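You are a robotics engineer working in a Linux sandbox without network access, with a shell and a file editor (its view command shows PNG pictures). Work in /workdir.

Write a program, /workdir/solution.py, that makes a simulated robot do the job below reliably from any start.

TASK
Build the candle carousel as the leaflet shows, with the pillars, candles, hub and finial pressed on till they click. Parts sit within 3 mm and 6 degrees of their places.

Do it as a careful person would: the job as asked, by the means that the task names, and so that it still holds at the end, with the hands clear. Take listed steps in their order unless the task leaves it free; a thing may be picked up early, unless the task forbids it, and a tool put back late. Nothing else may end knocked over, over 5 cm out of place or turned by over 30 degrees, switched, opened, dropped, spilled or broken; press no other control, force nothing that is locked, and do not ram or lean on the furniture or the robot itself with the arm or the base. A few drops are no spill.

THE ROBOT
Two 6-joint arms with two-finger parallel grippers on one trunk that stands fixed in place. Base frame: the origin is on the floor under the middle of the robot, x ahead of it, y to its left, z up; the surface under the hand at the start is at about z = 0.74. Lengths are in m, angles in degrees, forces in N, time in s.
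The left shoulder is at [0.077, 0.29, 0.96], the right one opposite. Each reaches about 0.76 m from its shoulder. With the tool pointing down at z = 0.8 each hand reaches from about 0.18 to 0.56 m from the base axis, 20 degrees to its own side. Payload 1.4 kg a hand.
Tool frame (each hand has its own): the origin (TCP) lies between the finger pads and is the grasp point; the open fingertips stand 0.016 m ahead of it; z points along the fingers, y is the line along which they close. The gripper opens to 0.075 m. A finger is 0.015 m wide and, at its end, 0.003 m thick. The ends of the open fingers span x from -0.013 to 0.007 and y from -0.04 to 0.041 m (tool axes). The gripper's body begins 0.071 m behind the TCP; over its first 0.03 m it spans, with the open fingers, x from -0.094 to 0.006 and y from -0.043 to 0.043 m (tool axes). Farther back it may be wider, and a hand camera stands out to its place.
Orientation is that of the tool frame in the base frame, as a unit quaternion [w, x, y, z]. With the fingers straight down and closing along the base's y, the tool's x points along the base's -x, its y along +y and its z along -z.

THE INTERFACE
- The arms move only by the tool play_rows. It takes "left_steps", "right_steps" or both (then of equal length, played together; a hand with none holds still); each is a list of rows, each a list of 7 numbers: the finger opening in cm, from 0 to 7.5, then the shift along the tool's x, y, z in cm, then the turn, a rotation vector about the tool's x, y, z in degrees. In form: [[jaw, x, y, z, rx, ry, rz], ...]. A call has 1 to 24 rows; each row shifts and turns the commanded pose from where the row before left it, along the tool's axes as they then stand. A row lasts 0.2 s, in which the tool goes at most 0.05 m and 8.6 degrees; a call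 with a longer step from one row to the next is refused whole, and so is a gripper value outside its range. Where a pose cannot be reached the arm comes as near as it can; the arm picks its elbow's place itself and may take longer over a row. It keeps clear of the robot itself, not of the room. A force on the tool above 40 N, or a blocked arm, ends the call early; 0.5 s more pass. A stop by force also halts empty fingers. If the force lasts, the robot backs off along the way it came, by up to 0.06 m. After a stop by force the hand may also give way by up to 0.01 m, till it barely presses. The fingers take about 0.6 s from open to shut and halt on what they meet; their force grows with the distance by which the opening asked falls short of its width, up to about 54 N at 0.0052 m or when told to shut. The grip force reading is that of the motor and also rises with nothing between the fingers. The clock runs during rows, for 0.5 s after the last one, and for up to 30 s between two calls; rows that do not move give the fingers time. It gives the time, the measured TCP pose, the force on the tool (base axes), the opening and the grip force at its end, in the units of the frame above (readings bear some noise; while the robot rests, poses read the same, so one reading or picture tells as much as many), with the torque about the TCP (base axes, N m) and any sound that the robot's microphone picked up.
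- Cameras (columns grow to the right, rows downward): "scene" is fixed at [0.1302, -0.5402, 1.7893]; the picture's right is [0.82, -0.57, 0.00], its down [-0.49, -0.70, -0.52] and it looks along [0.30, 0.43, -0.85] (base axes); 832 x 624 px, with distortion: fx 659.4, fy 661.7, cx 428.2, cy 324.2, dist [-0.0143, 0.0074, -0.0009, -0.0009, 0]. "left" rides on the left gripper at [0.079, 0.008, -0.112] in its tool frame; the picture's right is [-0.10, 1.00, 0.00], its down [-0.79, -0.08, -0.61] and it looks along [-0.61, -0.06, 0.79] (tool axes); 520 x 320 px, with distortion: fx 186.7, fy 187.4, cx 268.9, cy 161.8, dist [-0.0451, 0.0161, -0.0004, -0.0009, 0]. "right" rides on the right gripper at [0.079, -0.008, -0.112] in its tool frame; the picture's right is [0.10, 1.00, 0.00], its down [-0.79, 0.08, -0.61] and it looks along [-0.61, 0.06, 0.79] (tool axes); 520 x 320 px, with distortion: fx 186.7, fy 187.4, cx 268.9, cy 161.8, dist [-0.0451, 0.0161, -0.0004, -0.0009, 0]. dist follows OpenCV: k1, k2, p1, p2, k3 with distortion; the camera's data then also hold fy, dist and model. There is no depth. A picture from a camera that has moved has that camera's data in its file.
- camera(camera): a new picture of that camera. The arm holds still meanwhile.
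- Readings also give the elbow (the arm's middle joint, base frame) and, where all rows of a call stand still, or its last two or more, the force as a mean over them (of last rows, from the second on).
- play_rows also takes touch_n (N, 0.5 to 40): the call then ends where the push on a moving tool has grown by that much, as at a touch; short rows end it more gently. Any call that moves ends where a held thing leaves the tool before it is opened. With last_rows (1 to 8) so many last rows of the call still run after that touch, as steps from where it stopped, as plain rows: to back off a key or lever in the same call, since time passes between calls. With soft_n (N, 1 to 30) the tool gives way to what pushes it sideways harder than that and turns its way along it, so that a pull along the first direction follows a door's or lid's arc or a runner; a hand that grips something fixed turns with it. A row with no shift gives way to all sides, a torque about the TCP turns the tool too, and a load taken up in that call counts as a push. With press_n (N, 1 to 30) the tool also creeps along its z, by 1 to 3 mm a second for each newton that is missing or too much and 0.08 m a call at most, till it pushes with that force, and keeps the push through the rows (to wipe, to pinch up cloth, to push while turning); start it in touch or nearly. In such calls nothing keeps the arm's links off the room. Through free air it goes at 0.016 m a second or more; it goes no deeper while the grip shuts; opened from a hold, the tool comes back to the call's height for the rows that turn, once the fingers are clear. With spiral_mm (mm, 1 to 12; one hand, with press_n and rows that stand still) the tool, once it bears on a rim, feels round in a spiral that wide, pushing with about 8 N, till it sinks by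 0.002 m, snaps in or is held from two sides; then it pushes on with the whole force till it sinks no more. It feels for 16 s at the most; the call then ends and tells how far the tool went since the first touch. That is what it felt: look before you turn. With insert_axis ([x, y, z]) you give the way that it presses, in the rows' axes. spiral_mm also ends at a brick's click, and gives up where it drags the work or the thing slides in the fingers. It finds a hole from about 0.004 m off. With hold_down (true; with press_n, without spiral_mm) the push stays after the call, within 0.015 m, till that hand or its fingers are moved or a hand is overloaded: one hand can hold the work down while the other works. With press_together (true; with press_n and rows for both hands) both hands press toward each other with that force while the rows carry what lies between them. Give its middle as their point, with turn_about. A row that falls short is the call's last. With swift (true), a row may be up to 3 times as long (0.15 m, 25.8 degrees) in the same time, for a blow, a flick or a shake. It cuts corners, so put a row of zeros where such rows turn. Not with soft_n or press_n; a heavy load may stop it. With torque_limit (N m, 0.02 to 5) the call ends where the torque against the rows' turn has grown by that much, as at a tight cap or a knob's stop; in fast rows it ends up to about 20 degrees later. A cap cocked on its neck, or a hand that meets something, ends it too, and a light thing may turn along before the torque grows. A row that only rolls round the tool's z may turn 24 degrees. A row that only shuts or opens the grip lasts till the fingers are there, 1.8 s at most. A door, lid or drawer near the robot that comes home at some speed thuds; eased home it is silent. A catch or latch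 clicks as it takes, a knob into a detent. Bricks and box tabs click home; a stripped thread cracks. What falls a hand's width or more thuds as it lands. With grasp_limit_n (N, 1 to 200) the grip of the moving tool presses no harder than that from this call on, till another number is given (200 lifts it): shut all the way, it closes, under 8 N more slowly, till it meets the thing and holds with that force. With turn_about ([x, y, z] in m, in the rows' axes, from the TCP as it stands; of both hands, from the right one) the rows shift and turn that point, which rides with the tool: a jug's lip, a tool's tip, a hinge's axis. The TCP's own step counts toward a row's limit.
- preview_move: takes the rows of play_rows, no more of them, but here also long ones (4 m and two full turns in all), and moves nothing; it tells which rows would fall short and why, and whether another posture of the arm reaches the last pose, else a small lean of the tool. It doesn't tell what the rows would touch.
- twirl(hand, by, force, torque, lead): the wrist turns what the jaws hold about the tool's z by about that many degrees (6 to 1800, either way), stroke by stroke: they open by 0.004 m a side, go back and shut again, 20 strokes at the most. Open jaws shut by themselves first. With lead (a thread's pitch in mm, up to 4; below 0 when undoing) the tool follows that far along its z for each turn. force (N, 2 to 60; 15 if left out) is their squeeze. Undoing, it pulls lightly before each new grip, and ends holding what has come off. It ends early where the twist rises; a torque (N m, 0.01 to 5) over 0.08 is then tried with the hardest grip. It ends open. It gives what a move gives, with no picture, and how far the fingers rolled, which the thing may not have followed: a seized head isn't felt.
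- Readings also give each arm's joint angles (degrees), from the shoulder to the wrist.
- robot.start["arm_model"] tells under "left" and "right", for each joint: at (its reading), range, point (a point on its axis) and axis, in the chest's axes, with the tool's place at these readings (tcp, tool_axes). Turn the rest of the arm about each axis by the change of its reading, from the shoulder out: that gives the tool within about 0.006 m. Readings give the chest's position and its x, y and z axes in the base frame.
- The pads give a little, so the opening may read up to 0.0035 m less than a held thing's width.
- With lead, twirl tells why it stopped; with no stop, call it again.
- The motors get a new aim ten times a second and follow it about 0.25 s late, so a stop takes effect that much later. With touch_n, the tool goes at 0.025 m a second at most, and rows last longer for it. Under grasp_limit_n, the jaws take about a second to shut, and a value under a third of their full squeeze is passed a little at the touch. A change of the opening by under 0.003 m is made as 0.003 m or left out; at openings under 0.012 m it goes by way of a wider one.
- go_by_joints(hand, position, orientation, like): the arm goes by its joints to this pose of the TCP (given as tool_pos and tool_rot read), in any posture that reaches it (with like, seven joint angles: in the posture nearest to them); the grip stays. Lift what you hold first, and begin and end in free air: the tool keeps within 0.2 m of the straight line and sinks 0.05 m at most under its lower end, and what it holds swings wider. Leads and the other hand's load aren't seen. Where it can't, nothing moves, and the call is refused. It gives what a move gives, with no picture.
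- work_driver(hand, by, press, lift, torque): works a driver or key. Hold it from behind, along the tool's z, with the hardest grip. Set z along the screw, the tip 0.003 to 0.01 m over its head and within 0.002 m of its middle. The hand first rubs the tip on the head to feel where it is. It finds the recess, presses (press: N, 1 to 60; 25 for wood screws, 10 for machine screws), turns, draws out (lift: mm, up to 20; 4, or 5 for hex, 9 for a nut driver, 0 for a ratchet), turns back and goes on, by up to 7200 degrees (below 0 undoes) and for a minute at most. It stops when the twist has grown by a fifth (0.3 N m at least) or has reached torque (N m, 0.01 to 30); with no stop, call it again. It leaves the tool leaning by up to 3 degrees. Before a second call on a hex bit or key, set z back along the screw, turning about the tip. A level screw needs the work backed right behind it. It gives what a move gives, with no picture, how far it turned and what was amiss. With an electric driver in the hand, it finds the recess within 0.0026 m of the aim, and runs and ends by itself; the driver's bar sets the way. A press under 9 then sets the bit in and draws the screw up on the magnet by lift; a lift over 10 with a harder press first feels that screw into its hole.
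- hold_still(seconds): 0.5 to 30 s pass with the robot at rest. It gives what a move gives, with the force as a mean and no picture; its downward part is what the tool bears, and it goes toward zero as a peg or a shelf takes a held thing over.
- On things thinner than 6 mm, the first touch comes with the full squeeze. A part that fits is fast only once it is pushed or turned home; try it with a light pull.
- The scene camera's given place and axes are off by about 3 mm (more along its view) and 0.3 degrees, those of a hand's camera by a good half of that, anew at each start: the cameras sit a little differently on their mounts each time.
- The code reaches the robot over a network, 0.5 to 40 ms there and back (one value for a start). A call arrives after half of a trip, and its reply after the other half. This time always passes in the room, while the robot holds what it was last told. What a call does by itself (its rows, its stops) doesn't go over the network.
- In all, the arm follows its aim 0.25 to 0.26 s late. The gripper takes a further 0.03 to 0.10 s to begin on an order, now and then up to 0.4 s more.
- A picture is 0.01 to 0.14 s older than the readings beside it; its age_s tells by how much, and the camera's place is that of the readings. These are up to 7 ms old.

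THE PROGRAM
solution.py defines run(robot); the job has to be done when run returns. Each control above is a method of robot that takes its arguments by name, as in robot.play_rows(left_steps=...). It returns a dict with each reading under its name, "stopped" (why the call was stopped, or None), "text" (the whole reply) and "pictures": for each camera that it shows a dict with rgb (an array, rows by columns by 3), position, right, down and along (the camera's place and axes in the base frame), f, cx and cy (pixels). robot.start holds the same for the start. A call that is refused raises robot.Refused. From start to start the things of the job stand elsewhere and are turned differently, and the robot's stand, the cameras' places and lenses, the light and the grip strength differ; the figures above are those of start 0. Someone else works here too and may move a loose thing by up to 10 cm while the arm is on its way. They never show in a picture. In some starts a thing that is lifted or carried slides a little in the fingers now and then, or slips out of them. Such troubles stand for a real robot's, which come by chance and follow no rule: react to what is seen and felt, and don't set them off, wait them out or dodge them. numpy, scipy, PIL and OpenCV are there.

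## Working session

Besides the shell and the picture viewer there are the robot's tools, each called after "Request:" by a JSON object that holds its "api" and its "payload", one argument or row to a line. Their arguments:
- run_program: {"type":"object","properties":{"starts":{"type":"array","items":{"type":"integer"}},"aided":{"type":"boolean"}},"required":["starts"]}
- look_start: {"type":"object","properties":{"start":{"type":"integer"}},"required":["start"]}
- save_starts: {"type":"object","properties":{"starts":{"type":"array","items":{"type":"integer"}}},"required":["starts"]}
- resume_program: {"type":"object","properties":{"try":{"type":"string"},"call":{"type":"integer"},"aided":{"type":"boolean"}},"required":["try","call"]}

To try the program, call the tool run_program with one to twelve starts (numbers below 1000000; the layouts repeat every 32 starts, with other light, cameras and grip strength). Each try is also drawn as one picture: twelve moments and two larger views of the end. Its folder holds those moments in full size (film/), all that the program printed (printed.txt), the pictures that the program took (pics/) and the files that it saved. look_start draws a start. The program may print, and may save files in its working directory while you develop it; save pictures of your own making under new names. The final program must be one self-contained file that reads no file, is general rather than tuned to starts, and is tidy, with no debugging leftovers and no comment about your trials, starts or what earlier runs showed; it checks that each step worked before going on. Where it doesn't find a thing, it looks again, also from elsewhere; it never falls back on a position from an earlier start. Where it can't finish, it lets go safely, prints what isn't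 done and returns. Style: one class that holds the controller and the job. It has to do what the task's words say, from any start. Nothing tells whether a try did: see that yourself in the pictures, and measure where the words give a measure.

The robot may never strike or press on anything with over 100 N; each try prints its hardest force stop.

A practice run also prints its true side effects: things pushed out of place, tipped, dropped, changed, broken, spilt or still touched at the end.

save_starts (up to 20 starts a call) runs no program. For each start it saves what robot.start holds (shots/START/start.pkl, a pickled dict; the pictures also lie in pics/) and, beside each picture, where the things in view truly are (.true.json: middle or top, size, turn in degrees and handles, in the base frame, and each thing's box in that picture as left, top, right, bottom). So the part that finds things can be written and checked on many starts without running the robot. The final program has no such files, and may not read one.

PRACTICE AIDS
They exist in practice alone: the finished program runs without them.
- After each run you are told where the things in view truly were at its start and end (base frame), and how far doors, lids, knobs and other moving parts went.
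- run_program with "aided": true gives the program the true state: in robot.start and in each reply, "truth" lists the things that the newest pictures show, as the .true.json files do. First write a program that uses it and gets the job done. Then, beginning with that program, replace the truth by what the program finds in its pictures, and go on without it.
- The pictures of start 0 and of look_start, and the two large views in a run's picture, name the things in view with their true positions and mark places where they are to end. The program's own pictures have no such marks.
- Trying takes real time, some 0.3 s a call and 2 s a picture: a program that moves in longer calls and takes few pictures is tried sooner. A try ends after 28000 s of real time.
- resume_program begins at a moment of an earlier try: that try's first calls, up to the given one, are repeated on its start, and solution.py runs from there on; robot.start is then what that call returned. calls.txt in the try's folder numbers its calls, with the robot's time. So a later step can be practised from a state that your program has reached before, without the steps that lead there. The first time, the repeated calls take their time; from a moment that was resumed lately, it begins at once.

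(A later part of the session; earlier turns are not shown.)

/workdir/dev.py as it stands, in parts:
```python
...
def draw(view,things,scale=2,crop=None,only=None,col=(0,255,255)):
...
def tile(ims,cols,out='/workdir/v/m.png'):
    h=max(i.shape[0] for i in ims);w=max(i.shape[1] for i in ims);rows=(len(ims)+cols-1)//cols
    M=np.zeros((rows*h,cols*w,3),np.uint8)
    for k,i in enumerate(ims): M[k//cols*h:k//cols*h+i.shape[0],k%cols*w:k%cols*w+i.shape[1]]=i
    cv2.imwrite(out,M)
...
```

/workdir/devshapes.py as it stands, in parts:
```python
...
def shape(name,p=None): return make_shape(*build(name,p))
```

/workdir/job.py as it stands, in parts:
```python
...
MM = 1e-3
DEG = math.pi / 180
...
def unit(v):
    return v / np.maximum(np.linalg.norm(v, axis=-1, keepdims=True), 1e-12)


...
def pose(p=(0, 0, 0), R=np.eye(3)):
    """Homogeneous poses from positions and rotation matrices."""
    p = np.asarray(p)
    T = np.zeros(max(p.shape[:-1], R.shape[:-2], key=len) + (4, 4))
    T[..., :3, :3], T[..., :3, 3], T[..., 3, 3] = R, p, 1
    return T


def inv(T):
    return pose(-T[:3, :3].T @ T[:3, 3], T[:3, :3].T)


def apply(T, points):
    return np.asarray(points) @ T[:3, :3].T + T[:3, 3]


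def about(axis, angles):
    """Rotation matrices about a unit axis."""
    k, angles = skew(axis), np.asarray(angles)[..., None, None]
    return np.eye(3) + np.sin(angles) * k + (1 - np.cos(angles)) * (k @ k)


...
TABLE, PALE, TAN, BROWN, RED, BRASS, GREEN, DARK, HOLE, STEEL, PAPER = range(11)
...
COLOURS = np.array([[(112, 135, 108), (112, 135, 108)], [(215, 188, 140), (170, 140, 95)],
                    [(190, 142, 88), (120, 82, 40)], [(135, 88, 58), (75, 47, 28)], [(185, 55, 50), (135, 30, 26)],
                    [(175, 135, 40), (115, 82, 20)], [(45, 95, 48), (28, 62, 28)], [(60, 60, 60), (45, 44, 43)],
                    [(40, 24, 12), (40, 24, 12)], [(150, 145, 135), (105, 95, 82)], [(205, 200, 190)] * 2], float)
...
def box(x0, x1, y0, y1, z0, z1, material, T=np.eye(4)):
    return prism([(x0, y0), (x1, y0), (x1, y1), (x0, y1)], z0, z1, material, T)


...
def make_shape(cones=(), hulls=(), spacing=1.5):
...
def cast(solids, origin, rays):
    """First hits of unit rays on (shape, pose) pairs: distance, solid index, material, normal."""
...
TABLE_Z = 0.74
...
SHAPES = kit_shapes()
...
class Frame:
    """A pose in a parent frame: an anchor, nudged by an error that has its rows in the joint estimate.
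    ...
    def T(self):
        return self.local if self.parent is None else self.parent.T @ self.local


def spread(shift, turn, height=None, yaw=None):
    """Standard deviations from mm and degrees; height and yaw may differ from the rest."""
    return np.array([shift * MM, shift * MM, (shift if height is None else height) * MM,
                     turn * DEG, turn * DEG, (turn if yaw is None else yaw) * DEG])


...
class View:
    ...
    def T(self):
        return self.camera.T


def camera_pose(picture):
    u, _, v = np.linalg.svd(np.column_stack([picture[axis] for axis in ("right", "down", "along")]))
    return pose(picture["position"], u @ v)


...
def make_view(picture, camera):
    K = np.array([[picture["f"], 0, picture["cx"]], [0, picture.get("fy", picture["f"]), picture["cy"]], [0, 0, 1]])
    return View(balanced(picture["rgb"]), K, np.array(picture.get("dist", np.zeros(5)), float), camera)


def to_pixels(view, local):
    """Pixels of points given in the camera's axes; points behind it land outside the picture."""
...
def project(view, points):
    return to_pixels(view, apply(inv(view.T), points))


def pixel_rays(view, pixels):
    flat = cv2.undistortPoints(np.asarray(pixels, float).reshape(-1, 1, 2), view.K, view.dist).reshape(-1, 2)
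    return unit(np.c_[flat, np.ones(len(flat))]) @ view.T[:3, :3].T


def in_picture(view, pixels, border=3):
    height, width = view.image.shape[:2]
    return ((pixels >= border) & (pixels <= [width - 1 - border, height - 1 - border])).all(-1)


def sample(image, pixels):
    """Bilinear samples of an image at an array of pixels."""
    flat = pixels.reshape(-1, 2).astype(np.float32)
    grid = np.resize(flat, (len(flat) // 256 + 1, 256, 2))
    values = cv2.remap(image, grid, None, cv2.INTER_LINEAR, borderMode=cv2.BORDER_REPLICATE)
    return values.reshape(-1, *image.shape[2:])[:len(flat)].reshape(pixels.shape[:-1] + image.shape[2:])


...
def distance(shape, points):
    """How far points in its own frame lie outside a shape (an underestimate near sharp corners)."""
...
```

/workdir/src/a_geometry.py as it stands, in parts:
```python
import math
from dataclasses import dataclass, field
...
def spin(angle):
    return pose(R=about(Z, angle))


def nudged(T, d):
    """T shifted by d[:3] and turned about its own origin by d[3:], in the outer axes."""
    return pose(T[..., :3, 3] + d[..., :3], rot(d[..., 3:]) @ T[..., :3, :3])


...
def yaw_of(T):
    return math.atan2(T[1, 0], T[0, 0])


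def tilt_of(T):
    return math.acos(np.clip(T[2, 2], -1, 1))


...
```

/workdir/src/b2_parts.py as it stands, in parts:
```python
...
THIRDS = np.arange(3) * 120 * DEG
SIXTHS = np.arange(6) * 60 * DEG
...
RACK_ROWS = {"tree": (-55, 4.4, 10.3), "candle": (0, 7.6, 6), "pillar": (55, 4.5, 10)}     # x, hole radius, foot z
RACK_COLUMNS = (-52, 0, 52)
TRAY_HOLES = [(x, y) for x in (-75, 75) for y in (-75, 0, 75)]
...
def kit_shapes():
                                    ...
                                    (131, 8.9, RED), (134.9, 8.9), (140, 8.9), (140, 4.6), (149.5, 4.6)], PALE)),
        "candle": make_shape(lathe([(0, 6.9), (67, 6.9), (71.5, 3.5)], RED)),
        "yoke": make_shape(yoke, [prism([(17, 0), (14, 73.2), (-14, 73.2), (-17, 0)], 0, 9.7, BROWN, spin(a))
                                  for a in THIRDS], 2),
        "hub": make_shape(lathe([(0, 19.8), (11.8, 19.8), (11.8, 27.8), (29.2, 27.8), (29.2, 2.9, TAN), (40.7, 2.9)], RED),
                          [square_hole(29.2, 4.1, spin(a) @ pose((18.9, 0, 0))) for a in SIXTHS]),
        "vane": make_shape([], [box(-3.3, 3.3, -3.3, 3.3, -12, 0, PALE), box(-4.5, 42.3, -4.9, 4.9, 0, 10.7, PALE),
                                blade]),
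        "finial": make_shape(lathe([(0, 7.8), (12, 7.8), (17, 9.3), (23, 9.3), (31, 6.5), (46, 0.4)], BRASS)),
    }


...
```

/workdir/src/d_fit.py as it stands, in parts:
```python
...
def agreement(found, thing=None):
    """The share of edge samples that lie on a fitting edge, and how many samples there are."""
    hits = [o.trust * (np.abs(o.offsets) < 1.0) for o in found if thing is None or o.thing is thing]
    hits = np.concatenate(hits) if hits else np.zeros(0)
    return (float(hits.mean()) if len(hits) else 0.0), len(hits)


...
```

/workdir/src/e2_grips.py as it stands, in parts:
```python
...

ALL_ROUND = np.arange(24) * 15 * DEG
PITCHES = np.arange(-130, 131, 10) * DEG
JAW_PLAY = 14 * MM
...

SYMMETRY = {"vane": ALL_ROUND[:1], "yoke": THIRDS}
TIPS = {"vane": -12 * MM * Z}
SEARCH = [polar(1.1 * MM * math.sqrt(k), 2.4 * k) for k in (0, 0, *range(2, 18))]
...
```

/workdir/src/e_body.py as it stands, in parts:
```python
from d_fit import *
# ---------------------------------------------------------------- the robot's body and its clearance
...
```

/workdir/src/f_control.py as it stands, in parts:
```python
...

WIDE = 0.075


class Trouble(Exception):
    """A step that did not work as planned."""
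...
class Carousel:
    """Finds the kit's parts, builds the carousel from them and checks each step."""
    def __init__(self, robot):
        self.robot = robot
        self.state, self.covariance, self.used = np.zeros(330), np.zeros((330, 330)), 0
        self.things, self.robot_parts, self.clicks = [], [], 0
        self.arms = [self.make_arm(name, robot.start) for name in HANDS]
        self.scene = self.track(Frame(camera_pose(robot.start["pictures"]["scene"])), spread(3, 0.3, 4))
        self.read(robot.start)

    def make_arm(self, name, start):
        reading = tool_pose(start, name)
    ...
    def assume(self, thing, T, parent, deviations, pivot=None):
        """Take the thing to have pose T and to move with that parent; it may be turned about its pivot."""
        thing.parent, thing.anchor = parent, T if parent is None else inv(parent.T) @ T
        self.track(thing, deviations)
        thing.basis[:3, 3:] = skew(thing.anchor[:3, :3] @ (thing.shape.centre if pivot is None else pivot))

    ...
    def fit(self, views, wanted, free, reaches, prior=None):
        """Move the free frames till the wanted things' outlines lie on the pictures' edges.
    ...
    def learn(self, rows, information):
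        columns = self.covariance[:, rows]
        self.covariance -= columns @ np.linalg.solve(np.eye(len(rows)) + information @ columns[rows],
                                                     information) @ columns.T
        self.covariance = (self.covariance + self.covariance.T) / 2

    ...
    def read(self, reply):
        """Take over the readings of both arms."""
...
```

View /workdir/v/m.png

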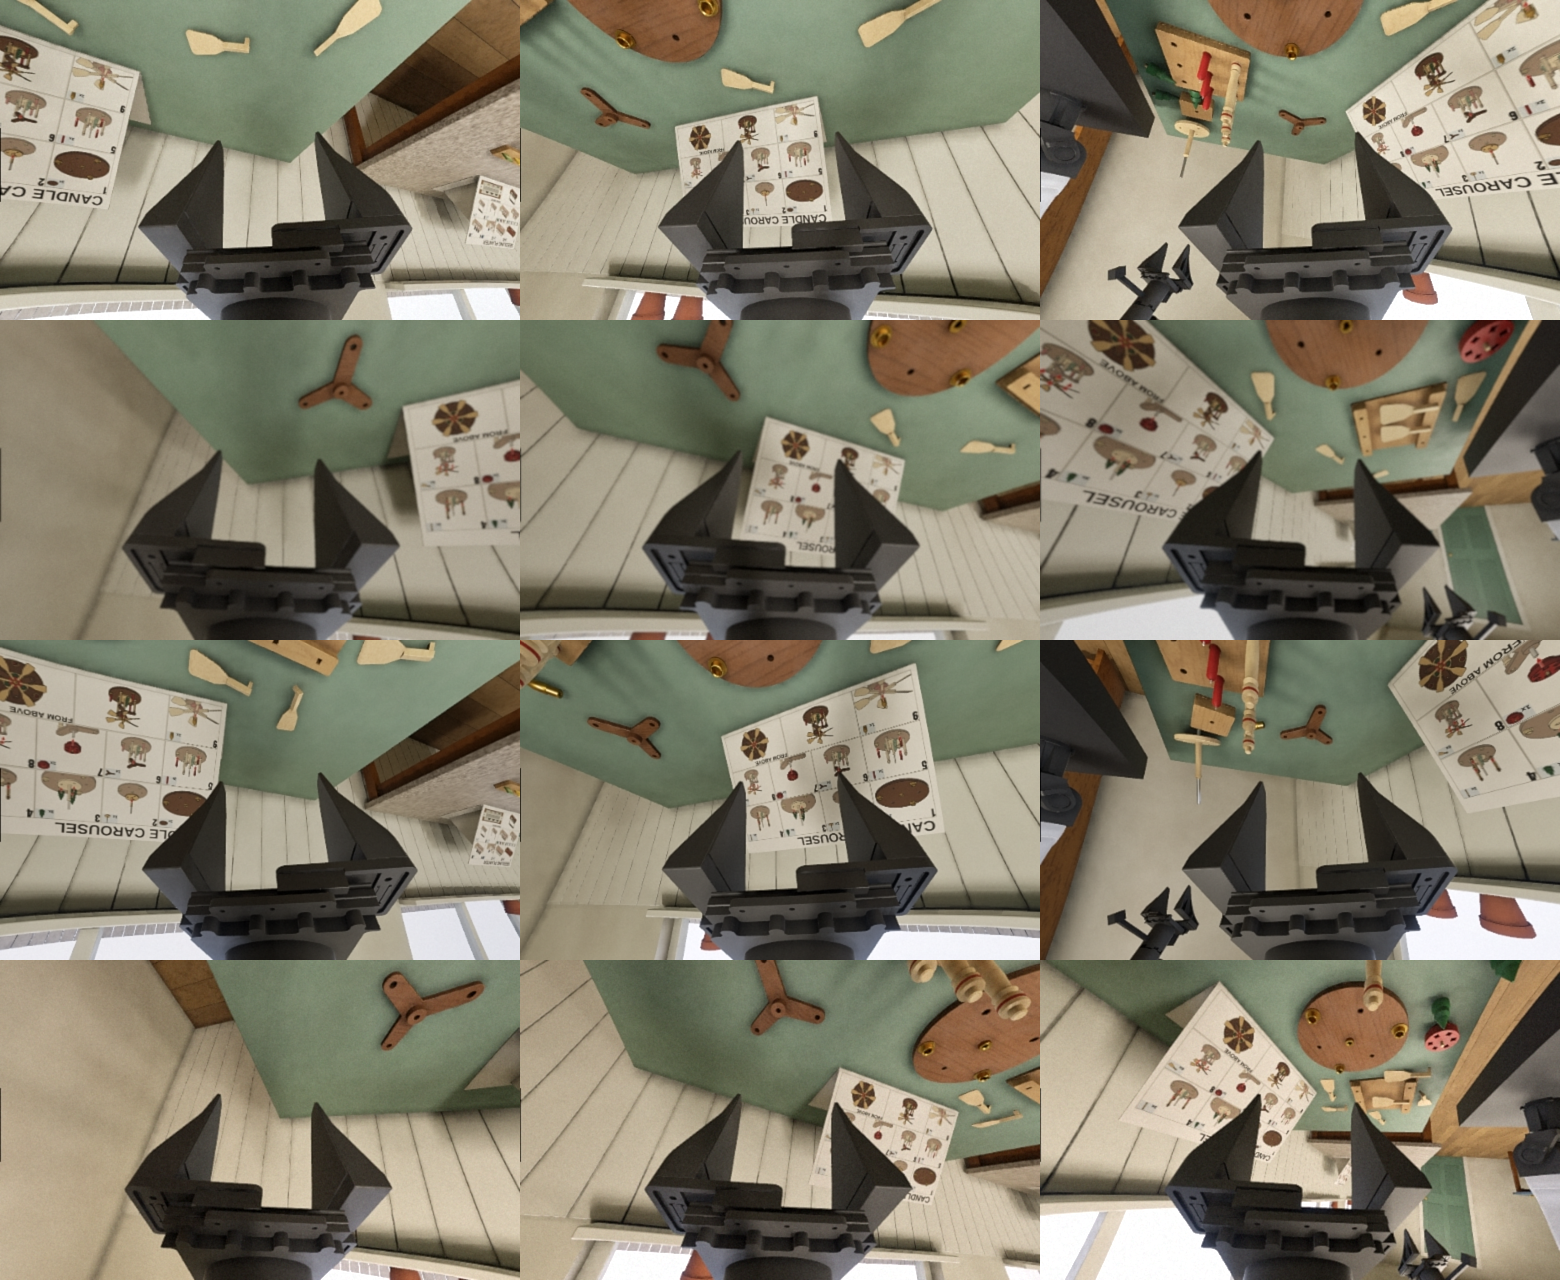

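```bash
cd /workdir; cat > t7.py <<'E'
from dev import *
from scipy.optimize import least_squares
np.set_printoptions(precision=3)
def onplane(v,px,z=TABLE_Z):
    r=pixel_rays(v,px); e=v.T[:3,3]; return e+r*((z-e[2])/r[:,2:])
C={0:[(440,212),(590,345),(686,206),(502,80)],3:[(1096-832,341),(1192-832,245),(1136-832,142),(1020-832,238)],10:[(388,839-624),(511,927-624),(559,819-624),(432,732-624)],21:[(1090-832,896-624),(1274-832,800-624),(1233-832,661-624),(1021-832,762-624)]}
for n,c in C.items():
    d=pickle.load(open(f'data/{n}.pkl','rb')); p=d['shots'][0][2]; v=make_view(p,Frame(camera_pose(p)))
    def pts(x):
        a,b,yaw,w,h,lean=x; T=pose((a,b,TABLE_Z),about(Z,yaw))
        return apply(T,[(0,w/2,0),(0,-w/2,0),(h*np.sin(lean),-w/2,h*np.cos(lean)),(h*np.sin(lean),w/2,h*np.cos(lean))])
    r=least_squares(lambda x:(project(v,pts(x))-c).ravel(),[.75,0,0,.4,.3,.5]); print(n,r.x[:2],r.x[2]/DEG,r.x[3:5],r.x[5]/DEG,abs(r.fun).max())
    if n==0: print('stand',apply(inv(pose((*r.x[:2],TABLE_Z),about(Z,r.x[2]))),onplane(v,[(656,290)])))
    if n==3: print('stand',apply(inv(pose((*r.x[:2],TABLE_Z),about(Z,r.x[2]))),onplane(v,[(1029-832,317)])))
# table extent
for n in range(0,32,2):
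    st=pickle.load(open(f'shots/{n}/start.pkl','rb')); p=st['pictures']['scene']; v=make_view(p,Frame(camera_pose(p)))
    im=cv2.GaussianBlur(v.image,(0,0),1.5)+8; f1=np.log(im[...,0]/im[...,1]); f2=np.log(im[...,1]/im[...,2])
    m=(abs(f1+.18)<.06)&(abs(f2-.2)<.08); m=cv2.erode(m.astype(np.uint8),np.ones((3,3)))
    P=onplane(v,np.argwhere(m)[:,::-1]); P=P[(P[:,0]<1.1)&(abs(P[:,1])<1.1)&(P[:,0]>0)]
    (c,s,a)=cv2.minAreaRect(P[:,:2].astype(np.float32)); b=cv2.boxPoints((c,s,a)); print(n,np.round(sorted(s),2),b[np.lexsort((b[:,1],b[:,0]>.5))].ravel().round(2))
E
python3 t7.py
cat > t8.py <<'E'
from dev import *
# stable rests from the hull
rng=np.random.default_rng(0)
for k in ('turntable','tree','pillar','candle','finial','hub','vane','yoke'):
    sh=SHAPES[k]; P=sh.edge_points; lo,hi=P.min(0),P.max(0); Q=rng.uniform(lo,hi,(200000,3)); com=Q[distance(sh,Q)<=0].mean(0)
    H=ConvexHull(P); res={}
    d=unit(rng.normal(size=(3000,3)))
    for it in range(400):
        h=(P[H.vertices]-com)@d.T; i=h.argmax(0); g=P[H.vertices][i]-com; g-= (g*d).sum(1,keepdims=True)*d; d=unit(d-unit(g)*.03*(1-it/400))
    if k=='vane': key=[(round(np.degrees(np.arctan2(-v[1],-v[2]))/2)*2,round(np.degrees(np.arcsin(v[0])))) for v in d]
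    else: key=np.round(np.degrees(np.arccos(-d[:,2])))
    from collections import Counter
    print(k,com/MM,Counter(key).most_common(7))
E
python3 t8.py | sed 's/np.float64//g'
```

```text
0 [ 0.693 -0.01 ] 6.757563714116269 [0.413 0.297] 30.366954355314537 1.977332346219896
stand [[ 0.185 -0.213  0.   ]]
3 [ 0.787 -0.059] -4.715092260735585 [0.439 0.289] 31.57661716627077 2.573800316822769
stand [[0.191 0.212 0.   ]]
10 [0.616 0.196] 4.870096466050163 [0.428 0.289] 28.769944060313055 2.1888106794238524
21 [ 0.651 -0.015] -0.4760028345096248 [0.42  0.299] 30.16292567887905 0.7159335493159915
0 [0.74 1.38] [ 0.24 -0.61  0.23  0.77  0.98 -0.6   0.98  0.78]
2 [0.74 1.39] [ 0.24 -0.6   0.24  0.8   0.99 -0.6   0.99  0.8 ]
4 [0.74 1.39] [ 0.29 -0.69  0.3   0.7   1.04 -0.69  1.04  0.7 ]
6 [0.74 1.39] [ 0.19 -0.6   0.19  0.79  0.93 -0.6   0.93  0.79]
8 [0.74 1.39] [ 0.2  -0.58  0.19  0.81  0.94 -0.58  0.93  0.81]
10 [0.74 1.39] [ 0.19 -0.55  0.19  0.85  0.93 -0.55  0.94  0.85]
12 [0.75 1.4 ] [ 0.25 -0.65  0.24  0.75  1.   -0.64  0.99  0.76]
14 [0.75 1.31] [ 0.23 -0.62  0.23  0.68  0.98 -0.62  0.98  0.68]
16 [0.76 1.39] [ 0.29 -0.68  0.3   0.71  1.06 -0.69  1.07  0.7 ]
18 [0.82 1.38] [ 0.24 -0.68  0.24  0.7   1.06 -0.68  1.05  0.7 ]
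20 [0.76 1.39] [ 0.25 -0.54  0.25  0.85  1.   -0.54  1.01  0.85]
22 [0.74 1.38] [ 0.18 -0.7   0.18  0.68  0.92 -0.7   0.92  0.68]
24 [0.78 1.39] [ 0.29 -0.69  0.29  0.7   1.07 -0.68  1.07  0.71]
26 [0.74 1.38] [ 0.28 -0.58  0.28  0.81  1.02 -0.57  1.02  0.81]
28 [0.75 1.39] [ 0.2  -0.7   0.2   0.7   0.94 -0.7   0.95  0.69]
30 [0.74 1.39] [ 0.29 -0.69  0.29  0.71  1.03 -0.68  1.03  0.71]
turntable [ 0.1 -0.3 40.7] [((106.0), 1968), ((26.0), 1027), ((0.0), 5)]
tree [-0.   0.  22.2] [((98.0), 2445), ((97.0), 427), ((180.0), 110), ((0.0), 18)]
pillar [ 0.   0.  74.4] [((90.0), 2996), ((180.0), 3), ((0.0), 1)]
candle [-0.   0.  34.8] [((90.0), 2968), ((0.0), 21), ((180.0), 11)]
finial [-0.  -0.  15.8] [((85.0), 2716), ((0.0), 166), ((180.0), 118)]
hub [ 0.  -0.  16.8] [((90.0), 934), ((155.0), 826), ((56.0), 731), ((0.0), 499), ((180.0), 10)]
vane [42.6  0.1  4.8] [((164, 0), 782), ((-30, 9), 589), ((-76, -5), 460), ((134, 0), 261), ((120, -3), 45), ((122, -2), 38), ((118, -3), 36)]
yoke [0.1 0.3 6.1] [((180.0), 1390), ((0.0), 1343), ((90.0), 231), ((156.0), 2), ((127.0), 2), ((98.0), 1), ((171.0), 1)]
```

```bash
cd /workdir
python3 - <<'E'
import re
p='/workdir/src/b2_parts.py'; s=open(p).read()
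s=s.replace('''        "finial": make_shape(''','''        "leaflet": make_shape([], [box(0, 2, -210, 210, 0, 297, PAPER, pose(R=about(Y, 30 * DEG))),
                                   box(0, 188, -210, 210, 0, 1, PAPER)], 6),
        "finial": make_shape(''')
open(p,'w').write(s)
p='/workdir/src/e2_grips.py'; s=open(p).read()
s=s.replace('SYMMETRY = {"vane": ALL_ROUND[:1], "yoke": THIRDS}\n','')
s=s.replace('ALL_ROUND = np.arange(24) * 15 * DEG\n','')
open(p,'w').write(s)
p='/workdir/src/e_body.py'; s=open(p).read()
s=s.replace('from d_fit import *','from d2_detect import *')
open(p,'w').write(s)
E
cat > src/d2_detect.py <<'E'
from d_fit import *
# ---------------------------------------------------------------- searching pictures by colour

# A material, then means and spreads of log(red / green), log(green / blue) and log(green).
TINTS = [(TABLE, -0.18, 0.20, 4.95, 0.035, 0.04, 0.25), (TABLE, -0.16, 0.28, 4.5, 0.05, 0.07, 0.3),
         (PALE, 0.05, 0.29, 5.29, 0.035, 0.04, 0.2), (PALE, 0.11, 0.42, 4.9, 0.05, 0.09, 0.3),
         (TAN, 0.16, 0.42, 5.03, 0.035, 0.05, 0.2), (TAN, 0.21, 0.54, 4.45, 0.04, 0.07, 0.35),
         (BROWN, 0.27, 0.36, 4.58, 0.05, 0.06, 0.25), (BROWN, 0.33, 0.48, 4.05, 0.06, 0.08, 0.35),
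         (RED, 0.55, 0.12, 4.6, 0.2, 0.08, 0.35), (RED, 1.0, 0.22, 3.8, 0.22, 0.08, 0.35),
         (BRASS, 0.3, 1.1, 4.35, 0.14, 0.28, 0.45), (GREEN, -0.44, 0.5, 4.15, 0.1, 0.12, 0.4),
         (DARK, 0, 0.12, 3.9, 0.05, 0.09, 0.6), (PAPER, 0.02, 0.14, 5.2, 0.035, 0.055, 0.25)]
ALL_ROUND = np.arange(24) * 15 * DEG
SYMMETRY = {"vane": ALL_ROUND[:1], "yoke": THIRDS, "base": THIRDS, "turntable": THIRDS, "hub": SIXTHS,
            "tray": ALL_ROUND[::12], "block": ALL_ROUND[::6], "rack": ALL_ROUND[:1], "leaflet": ALL_ROUND[:1]}


def share_table():
    """For each colour, in steps of four, how much it tells for each material."""
    red, green, blue = np.log(np.mgrid[2:256:4, 2:256:4, 2:256:4].astype(np.float32) + 8)
    features = np.stack([red - green, green - blue, green], -1)
    table = np.zeros((64, 64, 64, len(COLOURS)), np.float32)
    for material, *numbers in TINTS:
        table[..., material] += np.exp(-0.5 * (((features - numbers[:3]) / numbers[3:]) ** 2).sum(-1)) / np.prod(numbers[3:])
    table /= table.sum(-1, keepdims=True) + 1
    table[..., DARK] = 0
    return table


def resting(kind, roll, pitch):
    R = about(Y, pitch * DEG) @ about(X, roll * DEG)
    return pose(Z * (TABLE_Z - (SHAPES[kind].edge_points @ R[2]).min()), R)


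SHARES = share_table()
RESTS = {kind: np.array([resting(kind, *angles) for angles in ways]) for kind, ways in (
    dict.fromkeys(SHAPES, [(0, 0)]) | {
        "turntable": [(0, 25), (0, 0), (0, 106)], "tree": [(0, 0), (0, 97.5)], "pillar": [(0, 90)],
        "candle": [(0, 90), (0, 0)], "finial": [(0, 85), (0, 0)], "hub": [(0, 0), (0, 56), (0, 90), (0, 155)],
        "vane": [(-30, 8), (164, 0), (-76, -5), (134, 0)]}).items()}
SOCKETS = {kind: [("rack", pose(np.array([x, y, z]) * MM)) for y in RACK_COLUMNS] for kind, (x, _, z) in RACK_ROWS.items()}
SOCKETS["turntable"] = [("block", pose(Z * 4.5 * MM))]
SOCKETS["vane"] = [("tray", pose(np.array([*at, 24.3]) * MM) @ spin(a)) for at in TRAY_HOLES for a in ALL_ROUND[::6]]


@functools.cache
def surface(kind):
    """Samples of a thing's outside: points, normals as long as their areas, and materials."""
    solids = [(SHAPES[kind], pose())]
    if kind == "rack":
        solids += [(SHAPES[stock], at) for stock in ("pillar", "candle") for _, at in SOCKETS[stock]]
    centre, radius = SHAPES[kind].centre, SHAPES[kind].radius * (1.5 if kind == "rack" else 1)
    rng, hits = np.random.default_rng(0), []
    for toward in unit(rng.normal(size=(60, 3))):
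        across = unit(np.cross(toward, rng.normal(size=(800, 3)))) * radius * np.sqrt(rng.random((800, 1)))
        eye, rays = centre + 5 * toward, unit(across - 5 * toward)
        depth, owner, material, normal = cast(solids, eye, rays)
        hits.append(np.c_[eye + np.minimum(depth, 9)[:, None] * rays, normal, material][owner >= 0])
    hits, area = np.vstack(hits), 4 * math.pi * radius ** 2 / (60 * 800)
    cells = np.c_[hits[:, :3] / math.sqrt(len(hits) * area / 60), hits[:, 3:6] * 0.8, hits[:, 6]].round()
    _, first, cell, counts = np.unique(cells, axis=0, return_index=True, return_inverse=True, return_counts=True)
    sums = np.stack([np.bincount(cell.ravel(), column) for column in hits.T[:6]], 1)
    kept = np.argsort(-counts)[:220]
    return (sums[:, :3] / counts[:, None])[kept], sums[kept, 3:] * area, hits[first[kept], 6].astype(int)


@dataclass
class Canvas:
    """What a picture shows beyond the known things: per pixel and material, the gain if it were that."""
    view: View
    gains: np.ndarray
    depth: np.ndarray


def colour_shares(view):
    if "shares" not in view.cache:
        view.cache["shares"] = SHARES[tuple(np.moveaxis(np.clip(view.image, 0, 255).astype(np.uint8) >> 2, -1, 0))]
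    return view.cache["shares"]


def make_canvas(view, things, table):
    height, width = view.image.shape[:2]
    pixels = np.mgrid[0.5:width:2, 0.5:height:2].T
    eye, rays = view.T[:3, 3], pixel_rays(view, pixels)
    depth, owner, material, _ = cast([(thing.shape, thing.T) for thing in things], eye, rays)
    to_table = (TABLE_Z - eye[2]) / np.minimum(rays[:, 2], -1e-3)
    spots = eye[:2] + to_table[:, None] * rays[:, :2]
    telling = np.where(owner >= 0, ~np.isin(material, (DARK, PAPER)), ((spots > table[0]) & (spots < table[1])).all(1))
    depth, material, telling = (a.reshape(pixels.shape[:2]).repeat(2, 0).repeat(2, 1)
                                for a in (np.minimum(depth, to_table), material, telling))
    shares = colour_shares(view)
    gains = (shares - np.take_along_axis(shares, material[..., None], -1)) * telling[..., None]
    return Canvas(view, gains, depth)


def colour_fit(canvas, kind, poses):
    """For each pose of a thing, in pixels: what it would gain, and its whole area."""
    points, normals, materials = surface(kind)
    view, local = canvas.view, inv(canvas.view.T) @ poses
    turn = local[:, :3, :3].transpose(0, 2, 1)
    spots = points @ turn + local[:, None, :3, 3]
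    area = np.maximum(-(normals @ turn * spots).sum(-1), 0) * view.K[0, 0] ** 2 / np.maximum(spots[..., 2], 0.03) ** 3
    pixels = to_pixels(view, spots)
    inside = in_picture(view, pixels, 0)
    u, v = np.moveaxis((pixels * inside[..., None]).round().astype(int), -1, 0)
    seen = inside & (np.linalg.norm(spots, axis=-1) < canvas.depth[v, u] + 25 * MM)
    return (area * seen * canvas.gains[v, u, materials]).sum(1), area.sum(1)


def alike(kind, A, B, within=10 * MM):
    """Whether two poses of a thing are about the same, but for its symmetry."""
    probes = np.c_[SHAPES[kind].edge_points[::len(SHAPES[kind].edge_points) // 8], ].T
    apart = (A @ spin(SYMMETRY.get(kind, ALL_ROUND)) - B)[:, :3] @ np.vstack([probes, np.ones(probes.shape[1])])
    return np.linalg.norm(apart, axis=1).max(1).min() < within


def guesses(canvas, kind, rng):
    """Poses, best first, in which a thing that lies about would account for unexplained colours."""
    view, (points, normals, materials) = canvas.view, surface(kind)
    main = np.bincount(materials, np.linalg.norm(normals, axis=1)).argmax()
    rows, columns = np.nonzero(cv2.erode(canvas.gains[..., main], np.ones((3, 3))) > 0.4)
    if len(rows) < 12:
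        return []
    count, eye = 2000, view.T[:3, 3]
    seeds = rng.integers(len(rows), size=count)
    rays = pixel_rays(view, np.c_[columns[seeds], rows[seeds]])
    under = np.minimum(eye[2] + canvas.depth[rows[seeds], columns[seeds]] * rays[:, 2] - TABLE_Z, 24 * MM)
    rests = RESTS[kind][(rng.random(count) ** 2 * len(RESTS[kind])).astype(int)]
    poses = spin(rng.uniform(-1, 1, count) * (0.3 if kind == "leaflet" else math.pi)) @ rests
    poses[:, 2, 3] += under * (kind in PERCHING)
    marks = np.einsum("nij,nj->ni", poses[:, :3, :3], rng.choice(points[materials == main], count)) + poses[:, :3, 3]
    poses[:, :3, 3] += eye + rays * (marks[:, 2:] - eye[2]) / rays[:, 2:] - marks
    size, centre = SHAPES[kind].radius, pose(SHAPES[kind].centre)
    gain = colour_fit(canvas, kind, poses)[0]
    for keep, scale in ((60, 0.3), (50, 0.2), (40, 0.12), (30, 0.07), (30, 0.04), (30, 0.02)):
        poses = poses[np.argsort(-gain)[:keep]]
        steps = rng.normal(size=(keep, 14, 6)) * [size, size, 0, 0, 0, 1.2] * scale * (np.arange(14) > 0)[:, None]
        trials = nudged((poses @ centre)[:, None], steps) @ inv(centre)
        gains = colour_fit(canvas, kind, trials.reshape(-1, 4, 4))[0].reshape(keep, -1)
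        poses, gain = trials[np.arange(keep), gains.argmax(1)], gains.max(1)
    return list(poses[np.argsort(-gain)])


PERCHING = ("vane", "tree", "pillar", "candle", "finial", "hub")
E
sed -i 's/^import math$/import functools\nimport math/' src/a_geometry.py
cat > src/g_find.py <<'E'
    # ------------------------------------------------------------ finding things

    def measure_table(self, view):
        """Widen the table's known bounds to where the picture shows its top."""
        grid = np.stack(np.meshgrid(np.arange(0.1, 1.1, 0.005), np.arange(-0.8, 0.95, 0.005), TABLE_Z, indexing="ij"), -1)[:, :, 0]
        pixels = project(view, grid)
        green = (sample(colour_shares(view)[..., TABLE].copy(), pixels) > 0.9) & in_picture(view, pixels)
        inner = grid[green & (green.sum(0) > 20) & (green.sum(1) > 20)[:, None]][:, :2]
        self.table = np.array([np.vstack([self.table[:1], inner]).min(0), np.vstack([self.table[1:], inner]).max(0)])

    def suppose(self, thing, T, holder=None):
        """Take a loose thing to be about there: in a holder, on the bare table, or perched on something."""
        if holder is not None:
            return self.assume(thing, T, holder, spread(0.5, 2, 0.3, 5), TIPS.get(thing.kind, np.zeros(3)))
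        points = apply(T, thing.shape.edge_points[::5])
        perched = thing.kind in PERCHING and any(distance(other.shape, apply(inv(other.T), points)).min() < 4 * MM
                                                 for other in self.things if other is not thing)
        flat = len(RESTS[thing.kind]) == 1 and not tilt_of(T) > DEG
        self.assume(thing, T, None, spread(6, 10, 7) if perched else spread(6, 0, 0, 8) if flat else spread(6, 1.5, 0.5, 8))

    def find(self, canvas, thing):
        """Search a picture for a thing, and add it to the known ones if colours and edges bear it out."""
        kind, view, tried, best = thing.kind, canvas.view, [], None
        options = [(holder.T @ at, holder) for name, at in SOCKETS.get(kind, []) for holder in self.things
                   if holder.kind == name] + [(T, None) for T in guesses(canvas, kind, self.rng)]
        if not options:
            return False
        gains, areas = colour_fit(canvas, kind, np.array([T for T, _ in options]))
        for k in np.argsort(-gains * [1 if holder is None else 1.3 for _, holder in options]):
            T, holder = options[k]
            if len(tried) == 5 or gains[k] < max(0.2 * areas[k], 25) or any(alike(kind, T, other) for other in tried):
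                continue
            tried.append(T)
            self.suppose(thing, T, holder)
            found, evidence = self.fit([view], [thing], [thing], (4, 3, 2, 1.5))
            (gain,), (area,) = colour_fit(canvas, kind, thing.T[None])
            share, count = agreement(found)
            merit = share * gain * (1 if holder is None else 1.2)
            self.tried.append((kind, share, count, gain / area, area, holder is not None, thing.T))
            if share > 0.5 and gain > 0.25 * area and (best is None or merit > best[0]):
                best = merit, thing.T, holder
        if best is not None:
            self.suppose(thing, *best[1:])
            self.learn(*self.fit([view], [thing], [thing], (2, 1.5))[1])
            self.things.append(thing)
        return best is not None

    def search(self, view):
        """Look in a picture for all that is missing, large things first."""
        self.measure_table(view)
        canvas, absent = None, set()
        for thing in self.kit:
            if thing not in self.things and thing.kind not in absent:
                canvas = canvas or make_canvas(view, self.things + self.robot_parts, self.table)
                if self.find(canvas, thing):
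                    canvas = None
                else:
                    absent.add(thing.kind)
E
python3 - <<'E'
p='/workdir/src/f_control.py'; s=open(p).read()
s=s.replace('''        self.read(robot.start)

''','''        self.kit = [Frame(pose(), None, kind, SHAPES[kind]) for kind, count in KIT.items() for _ in range(count)]
        self.table, self.rng, self.tried = np.array([(0.35, -0.5), (0.8, 0.6)]), np.random.default_rng(0), []
        self.read(robot.start)

''',1)
s=s.replace('WIDE = 0.075\n','''WIDE = 0.075
KIT = {"leaflet": 1, "base": 1, "tray": 1, "rack": 1, "yoke": 1, "turntable": 1, "block": 1, "hub": 1, "pillar": 3,
       "candle": 3, "vane": 6, "tree": 3, "finial": 1}
''')
open(p,'w').write(s)
E
sed -i "/SHAPES.setdefault('leaflet'/d" dev.py
cat > t_det.py <<'E'
from dev import *
from types import SimpleNamespace as NS
NAMES={'carousel base':'base','turntable':'turntable','fir tree':'tree','three-armed yoke':'yoke','vane':'vane'}
def kind_of(n): return NAMES.get(n) or next((k for k in('pillar','candle','hub','finial') if k in n),n)
CEN={'base':(0,0,16),'turntable':(0,0,98.5),'tree':(0,0,31.5),'yoke':(0,18,12),'vane':(53.5,0,2),'pillar':(0,0,74.5),'candle':(0,0,36),'hub':(0,0,20),'finial':(0,0,23)}
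def compare(s,truth):
    out=[]
    for t in truth:
        k=kind_of(t['name']); c=[x for x in s.things if x.kind==k]
        if k not in CEN: continue
        d=[np.linalg.norm(apply(x.T@spin(a),np.array(CEN[k])*MM)-t['centre'])/MM for x in c for a in (THIRDS if k=='yoke' else [0])]
        if not d or min(d)>9: out.append('%s%s'%(k,':%.0f'%min(d) if d and min(d)<60 else '-'))
    return ' '.join(out)
if __name__=='__main__':
    ims=[]
    for n in map(int,sys.argv[1:]):
        d=pickle.load(open(f'data/{n}.pkl','rb')); s=Carousel(NS(start=d['start'])); t=time.time()
        name,rd,p,truth=d['shots'][0]; s.read(rd); v=make_view(p,s.scene); s.search(v)
        print(n,'%.1fs'%(time.time()-t),'missing',[x.kind for x in s.kit if x not in s.things],'| off',compare(s,truth),s.table.ravel()*100)
        if len(sys.argv)==2:
            for x in s.tried: print(x[0],'%.2f %d %.2f %d'%x[1:5],x[5],x[6][:3,3]/MM,round(tilt_of(x[6])/DEG),round(yaw_of(x[6])/DEG))
        ims.append(draw(v,s.things,1))
    tile(ims,2 if len(ims)>1 else 1)
E
python3 build.py; time python3 t_det.py 0
```

```text
0 13.5s missing ['block', 'pillar', 'pillar'] | off turntable:17 tree:11 tree:10 vane:17 vane:11 vane:13 vane:18 vane:12 vane:16 pillar- candle:17 pillar- candle:17 [ 24.  -60.5  98.5  77.5]
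leaflet 0.70 478 0.64 54996 False [688.4 -11.7 741. ] 0 6
leaflet 0.70 478 0.64 54994 False [688.4 -11.7 741. ] 0 6
leaflet 0.70 478 0.63 54996 False [688.4 -11.7 741. ] 0 6
leaflet 0.71 477 0.63 54994 False [688.4 -11.7 741. ] 0 6
leaflet 0.13 425 0.56 56177 False [667.  -29.4 741. ] 0 7
base 0.79 418 0.88 11875 False [502.6  92.5 740. ] 0 28
base 0.79 418 0.88 11875 False [502.6  92.5 740. ] 0 28
base 0.80 417 0.88 11875 False [502.5  92.4 740. ] 0 28
base 0.79 419 0.87 11689 False [502.6  92.5 740. ] 0 -92
base 0.79 423 0.85 11791 False [502.6  92.5 740. ] 0 148
tray 0.27 440 0.57 9286 False [420.9 368.  740. ] 0 90
tray 0.69 402 0.62 8426 False [410.7 377.4 740. ] 0 0
tray 0.17 443 0.64 9407 False [400.  368.1 740. ] 0 90
tray 0.18 443 0.63 9408 False [399.9 368.1 740. ] 0 90
tray 0.18 439 0.64 9407 False [400.  368.1 740. ] 0 90
rack 0.77 335 0.70 8814 False [ 371.1 -146.7  740. ] 0 -2
rack 0.51 333 0.66 8523 False [ 368.2 -143.4  740. ] 0 -92
rack 0.77 335 0.70 8814 False [ 371.  -146.7  740. ] 0 -2
rack 0.77 335 0.70 8814 False [ 371.  -146.7  740. ] 0 -2
rack 0.50 333 0.66 8523 False [ 368.2 -143.4  740. ] 0 -92
yoke 0.97 253 0.83 3046 False [ 618.8 -358.8  740. ] 0 -167
yoke 0.98 251 0.80 3136 False [ 618.8 -358.8  740. ] 0 73
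turntable 0.64 177 0.62 4526 False [ 346.1 -336.8  740.5] 23 -129
turntable 0.35 196 0.61 4613 False [ 338.8 -344.8  740. ] 1 53
turntable 0.40 201 0.58 4573 False [ 338.1 -345.2  740. ] 1 112
turntable 0.54 181 0.59 4549 False [ 348.9 -341.5  739.2] 22 -159
turntable 0.40 200 0.66 4588 False [ 338.4 -345.2  740. ] 0 107
block 0.38 98 0.28 3394 False [ 412.9 -317.2  740. ] 0 101
block 0.86 86 0.23 3387 False [ 399.9 -319.8  740. ] 0 -169
block 0.36 97 0.27 3352 False [ 412.  -317.4  740. ] 0 -169
block 0.19 91 0.20 3329 False [ 404.9 -318.   740. ] 0 -155
hub 0.92 108 0.83 1010 False [299.   81.  740.3] 1 46
hub 0.91 110 0.79 1012 False [299.3  81.4 739.7] 1 104
hub 0.43 94 0.79 1023 False [311.2  88.  755.8] 56 -141
hub 0.49 98 0.77 1013 False [290.3  91.9 757. ] 56 -64
hub 0.58 98 0.75 996 False [314.1  82.4 756.9] 55 -160
pillar 0.79 55 0.49 491 True [ 424.4 -200.5  750. ] 0 -2
pillar 0.36 74 0.58 450 False [709.3 434.6 748.1] 90 -141
pillar 0.38 85 0.57 445 False [709.9 275.7 749.7] 90 -91
pillar 0.32 84 0.56 454 False [705.8 451.9 747.9] 90 -85
pillar 0.34 80 0.59 436 False [708.7 284.8 749. ] 91 -86
pillar 0.36 74 0.51 415 False [720.  443.2 749.7] 90 84
pillar 0.36 82 0.58 438 False [708.2 286.  748.3] 90 -104
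pillar 0.36 84 0.55 447 False [709.9 275.6 749.6] 90 128
pillar 0.35 85 0.48 464 False [704.7 427.4 749.2] 90 -82
pillar 0.37 73 0.32 566 False [647.2 277.6 745.4] 87 174
candle 0.75 22 0.75 194 True [ 369.4 -198.7  746. ] 0 -2
candle 0.85 28 0.69 190 False [ 369.1 -199.1  758.5] 4 106
candle 0.85 20 0.58 189 False [376.9 -87.9 738.5] 4 107
candle 0.90 29 0.72 190 False [372.9 -95.6 758.6] 6 36
candle 0.83 24 0.62 192 True [ 371.  -146.7  746. ] 0 -2
candle 0.85 20 0.58 200 False [376.4 -89.1 737.5] 3 96
candle 0.83 24 0.67 190 True [372.7 -94.8 746. ] 1 -2
candle 0.83 24 0.53 203 False [371.6 -97.9 757. ] 3 105
candle 0.90 29 0.75 195 False [ 370.5 -147.6  758.9] 4 66
candle 0.83 24 0.62 192 True [ 371.  -146.7  746. ] 0 -2
candle 0.84 25 0.69 203 False [372.2 -96.8 758. ] 4 94
candle 0.85 20 0.56 199 False [376.3 -89.3 738.3] 3 96
vane 0.95 73 0.77 755 True [485.7 377.6 764.2] 2 0
vane 0.95 74 0.93 599 False [702.8 413.5 752.3] 31 -95
vane 0.98 64 0.83 640 False [354.7 261.8 755.3] 32 61
vane 0.97 66 0.87 572 False [538.9 269.3 753.6] 31 10
vane 0.88 76 0.85 541 False [688.9 530.2 751.4] 31 -177
vane 0.95 74 0.93 599 False [702.8 413.4 752.3] 31 -95
vane 0.99 63 0.83 640 False [354.5 261.  756.4] 32 61
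vane 0.97 67 0.87 571 False [539.5 270.4 752.2] 31 10
vane 0.97 66 0.87 573 False [538.9 269.4 753.6] 31 10
vane 0.89 76 0.86 540 False [688.9 530.6 751.1] 31 -177
vane 0.98 64 0.83 639 False [355.  262.7 754. ] 32 61
vane 0.97 66 0.87 572 False [538.9 269.2 753.7] 31 10
vane 0.90 75 0.85 542 False [688.1 528.6 752.9] 31 -177
vane 0.92 64 0.83 506 False [350.6 264.8 765.4] 151 62
vane 0.81 67 0.81 621 False [353.1 254.8 761.9] 43 61
vane 0.97 66 0.87 572 False [538.9 269.2 753.8] 31 10
vane 0.50 64 0.45 588 False [672.  542.8 746. ] 76 -158
vane 0.87 76 0.85 540 False [689.  530.4 751.2] 31 -177
vane 0.65 69 0.58 551 False [542.6 281.9 751.1] 164 7
vane 0.63 68 0.55 554 False [542.4 281.2 752.3] 164 7
vane 0.90 75 0.86 542 False [688.2 528.9 752.7] 31 -177
vane 0.41 66 0.45 606 False [675.6 538.2 746.1] 76 -162
vane 0.90 58 0.75 473 False [379.5 500.7 753.8] 31 65
vane 0.77 82 0.63 420 False [687.2 533.2 750.4] 134 -172
vane 0.57 73 0.82 325 False [686.9 532.7 752.5] 164 -168
vane 0.90 58 0.73 473 False [379.8 500.8 753.4] 31 65
vane 0.92 57 0.72 471 False [380.3 502.7 751.9] 31 65
vane 0.92 56 0.74 473 False [379.5 500.7 753.8] 31 65
vane 0.36 53 0.43 485 False [373.3 482.5 737.2] 69 65
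vane 0.66 62 0.47 433 False [375.5 508.  751.3] 164 63
tree 0.87 51 0.91 309 False [272.   -4.9 740.5] 0 95
tree 0.88 49 0.91 296 False [ 484.9 -129.5  739.5] 0 52
tree 0.81 45 0.78 310 False [300.  -54.5 738.3] 1 82
tree 0.84 47 0.91 296 False [ 484.8 -129.7  739.6] 0 49
tree 0.83 45 0.83 304 False [300.  -54.3 738.5] 1 46
tree 0.83 45 0.85 307 False [299.8 -54.7 739.5] 1 66
finial 0.60 26 0.49 252 False [ 234.9 -153.1  748. ] 85 23
finial 0.91 26 0.50 251 False [ 265.2 -139.3  747.4] 85 -157
real	0m15.058s
user	0m16.435s
sys	0m0.544s
```

```bash
cd /workdir; python3 -m cProfile -s tottime t_det.py 0 1 | head -24 | cut -c1-150
```

```text
0 14.9s missing ['block', 'pillar', 'pillar'] | off turntable:17 tree:11 tree:10 vane:17 vane:11 vane:13 vane:18 vane:12 vane:16 pillar- candle:17 pil
1 12.0s missing ['pillar', 'pillar', 'pillar', 'vane'] | off vane- pillar- pillar- candle:14 [ 19.  -58.5  93.   79.5]
         3261181 function calls (3242468 primitive calls) in 28.597 seconds

   Ordered by: internal time

   ncalls  tottime  percall  cumtime  percall filename:lineno(function)
      545    4.961    0.009   11.814    0.022 job.py:768(colour_fit)
    34117    4.111    0.000    4.111    0.000 {method 'reduce' of 'numpy.ufunc' objects}
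     9815    2.811    0.000    3.554    0.000 job.py:491(to_pixels)
       41    1.449    0.035    5.843    0.143 job.py:753(make_canvas)
     2091    1.242    0.001    5.122    0.002 job.py:323(cast)
     2432    0.919    0.000    1.282    0.001 job.py:289(hit_cones)
     2298    0.895    0.000    2.114    0.001 job.py:312(hit_hulls)
    12630    0.518    0.000    1.737    0.000 _linalg.py:2623(norm)
      904    0.494    0.001    0.494    0.001 {undistortPoints}
      999    0.435    0.000    1.199    0.001 job.py:513(in_picture)
       41    0.423    0.010    0.429    0.010 _shape_base_impl.py:61(take_along_axis)
      419    0.410    0.001    0.410    0.001 {method 'argsort' of 'numpy.ndarray' objects}
    12489    0.395    0.000    0.489    0.000 _index_tricks_impl.py:344(__getitem__)
    11483    0.388    0.000    0.405    0.000 shape_base.py:380(stack)
     4204    0.380    0.000    0.380    0.000 {built-in method numpy._core._multiarray_umath.c_einsum}
    20685    0.309    0.000    0.309    0.000 {Rodrigues}
    29977    0.295    0.000    0.295    0.000 _methods.py:98(_clip)
```

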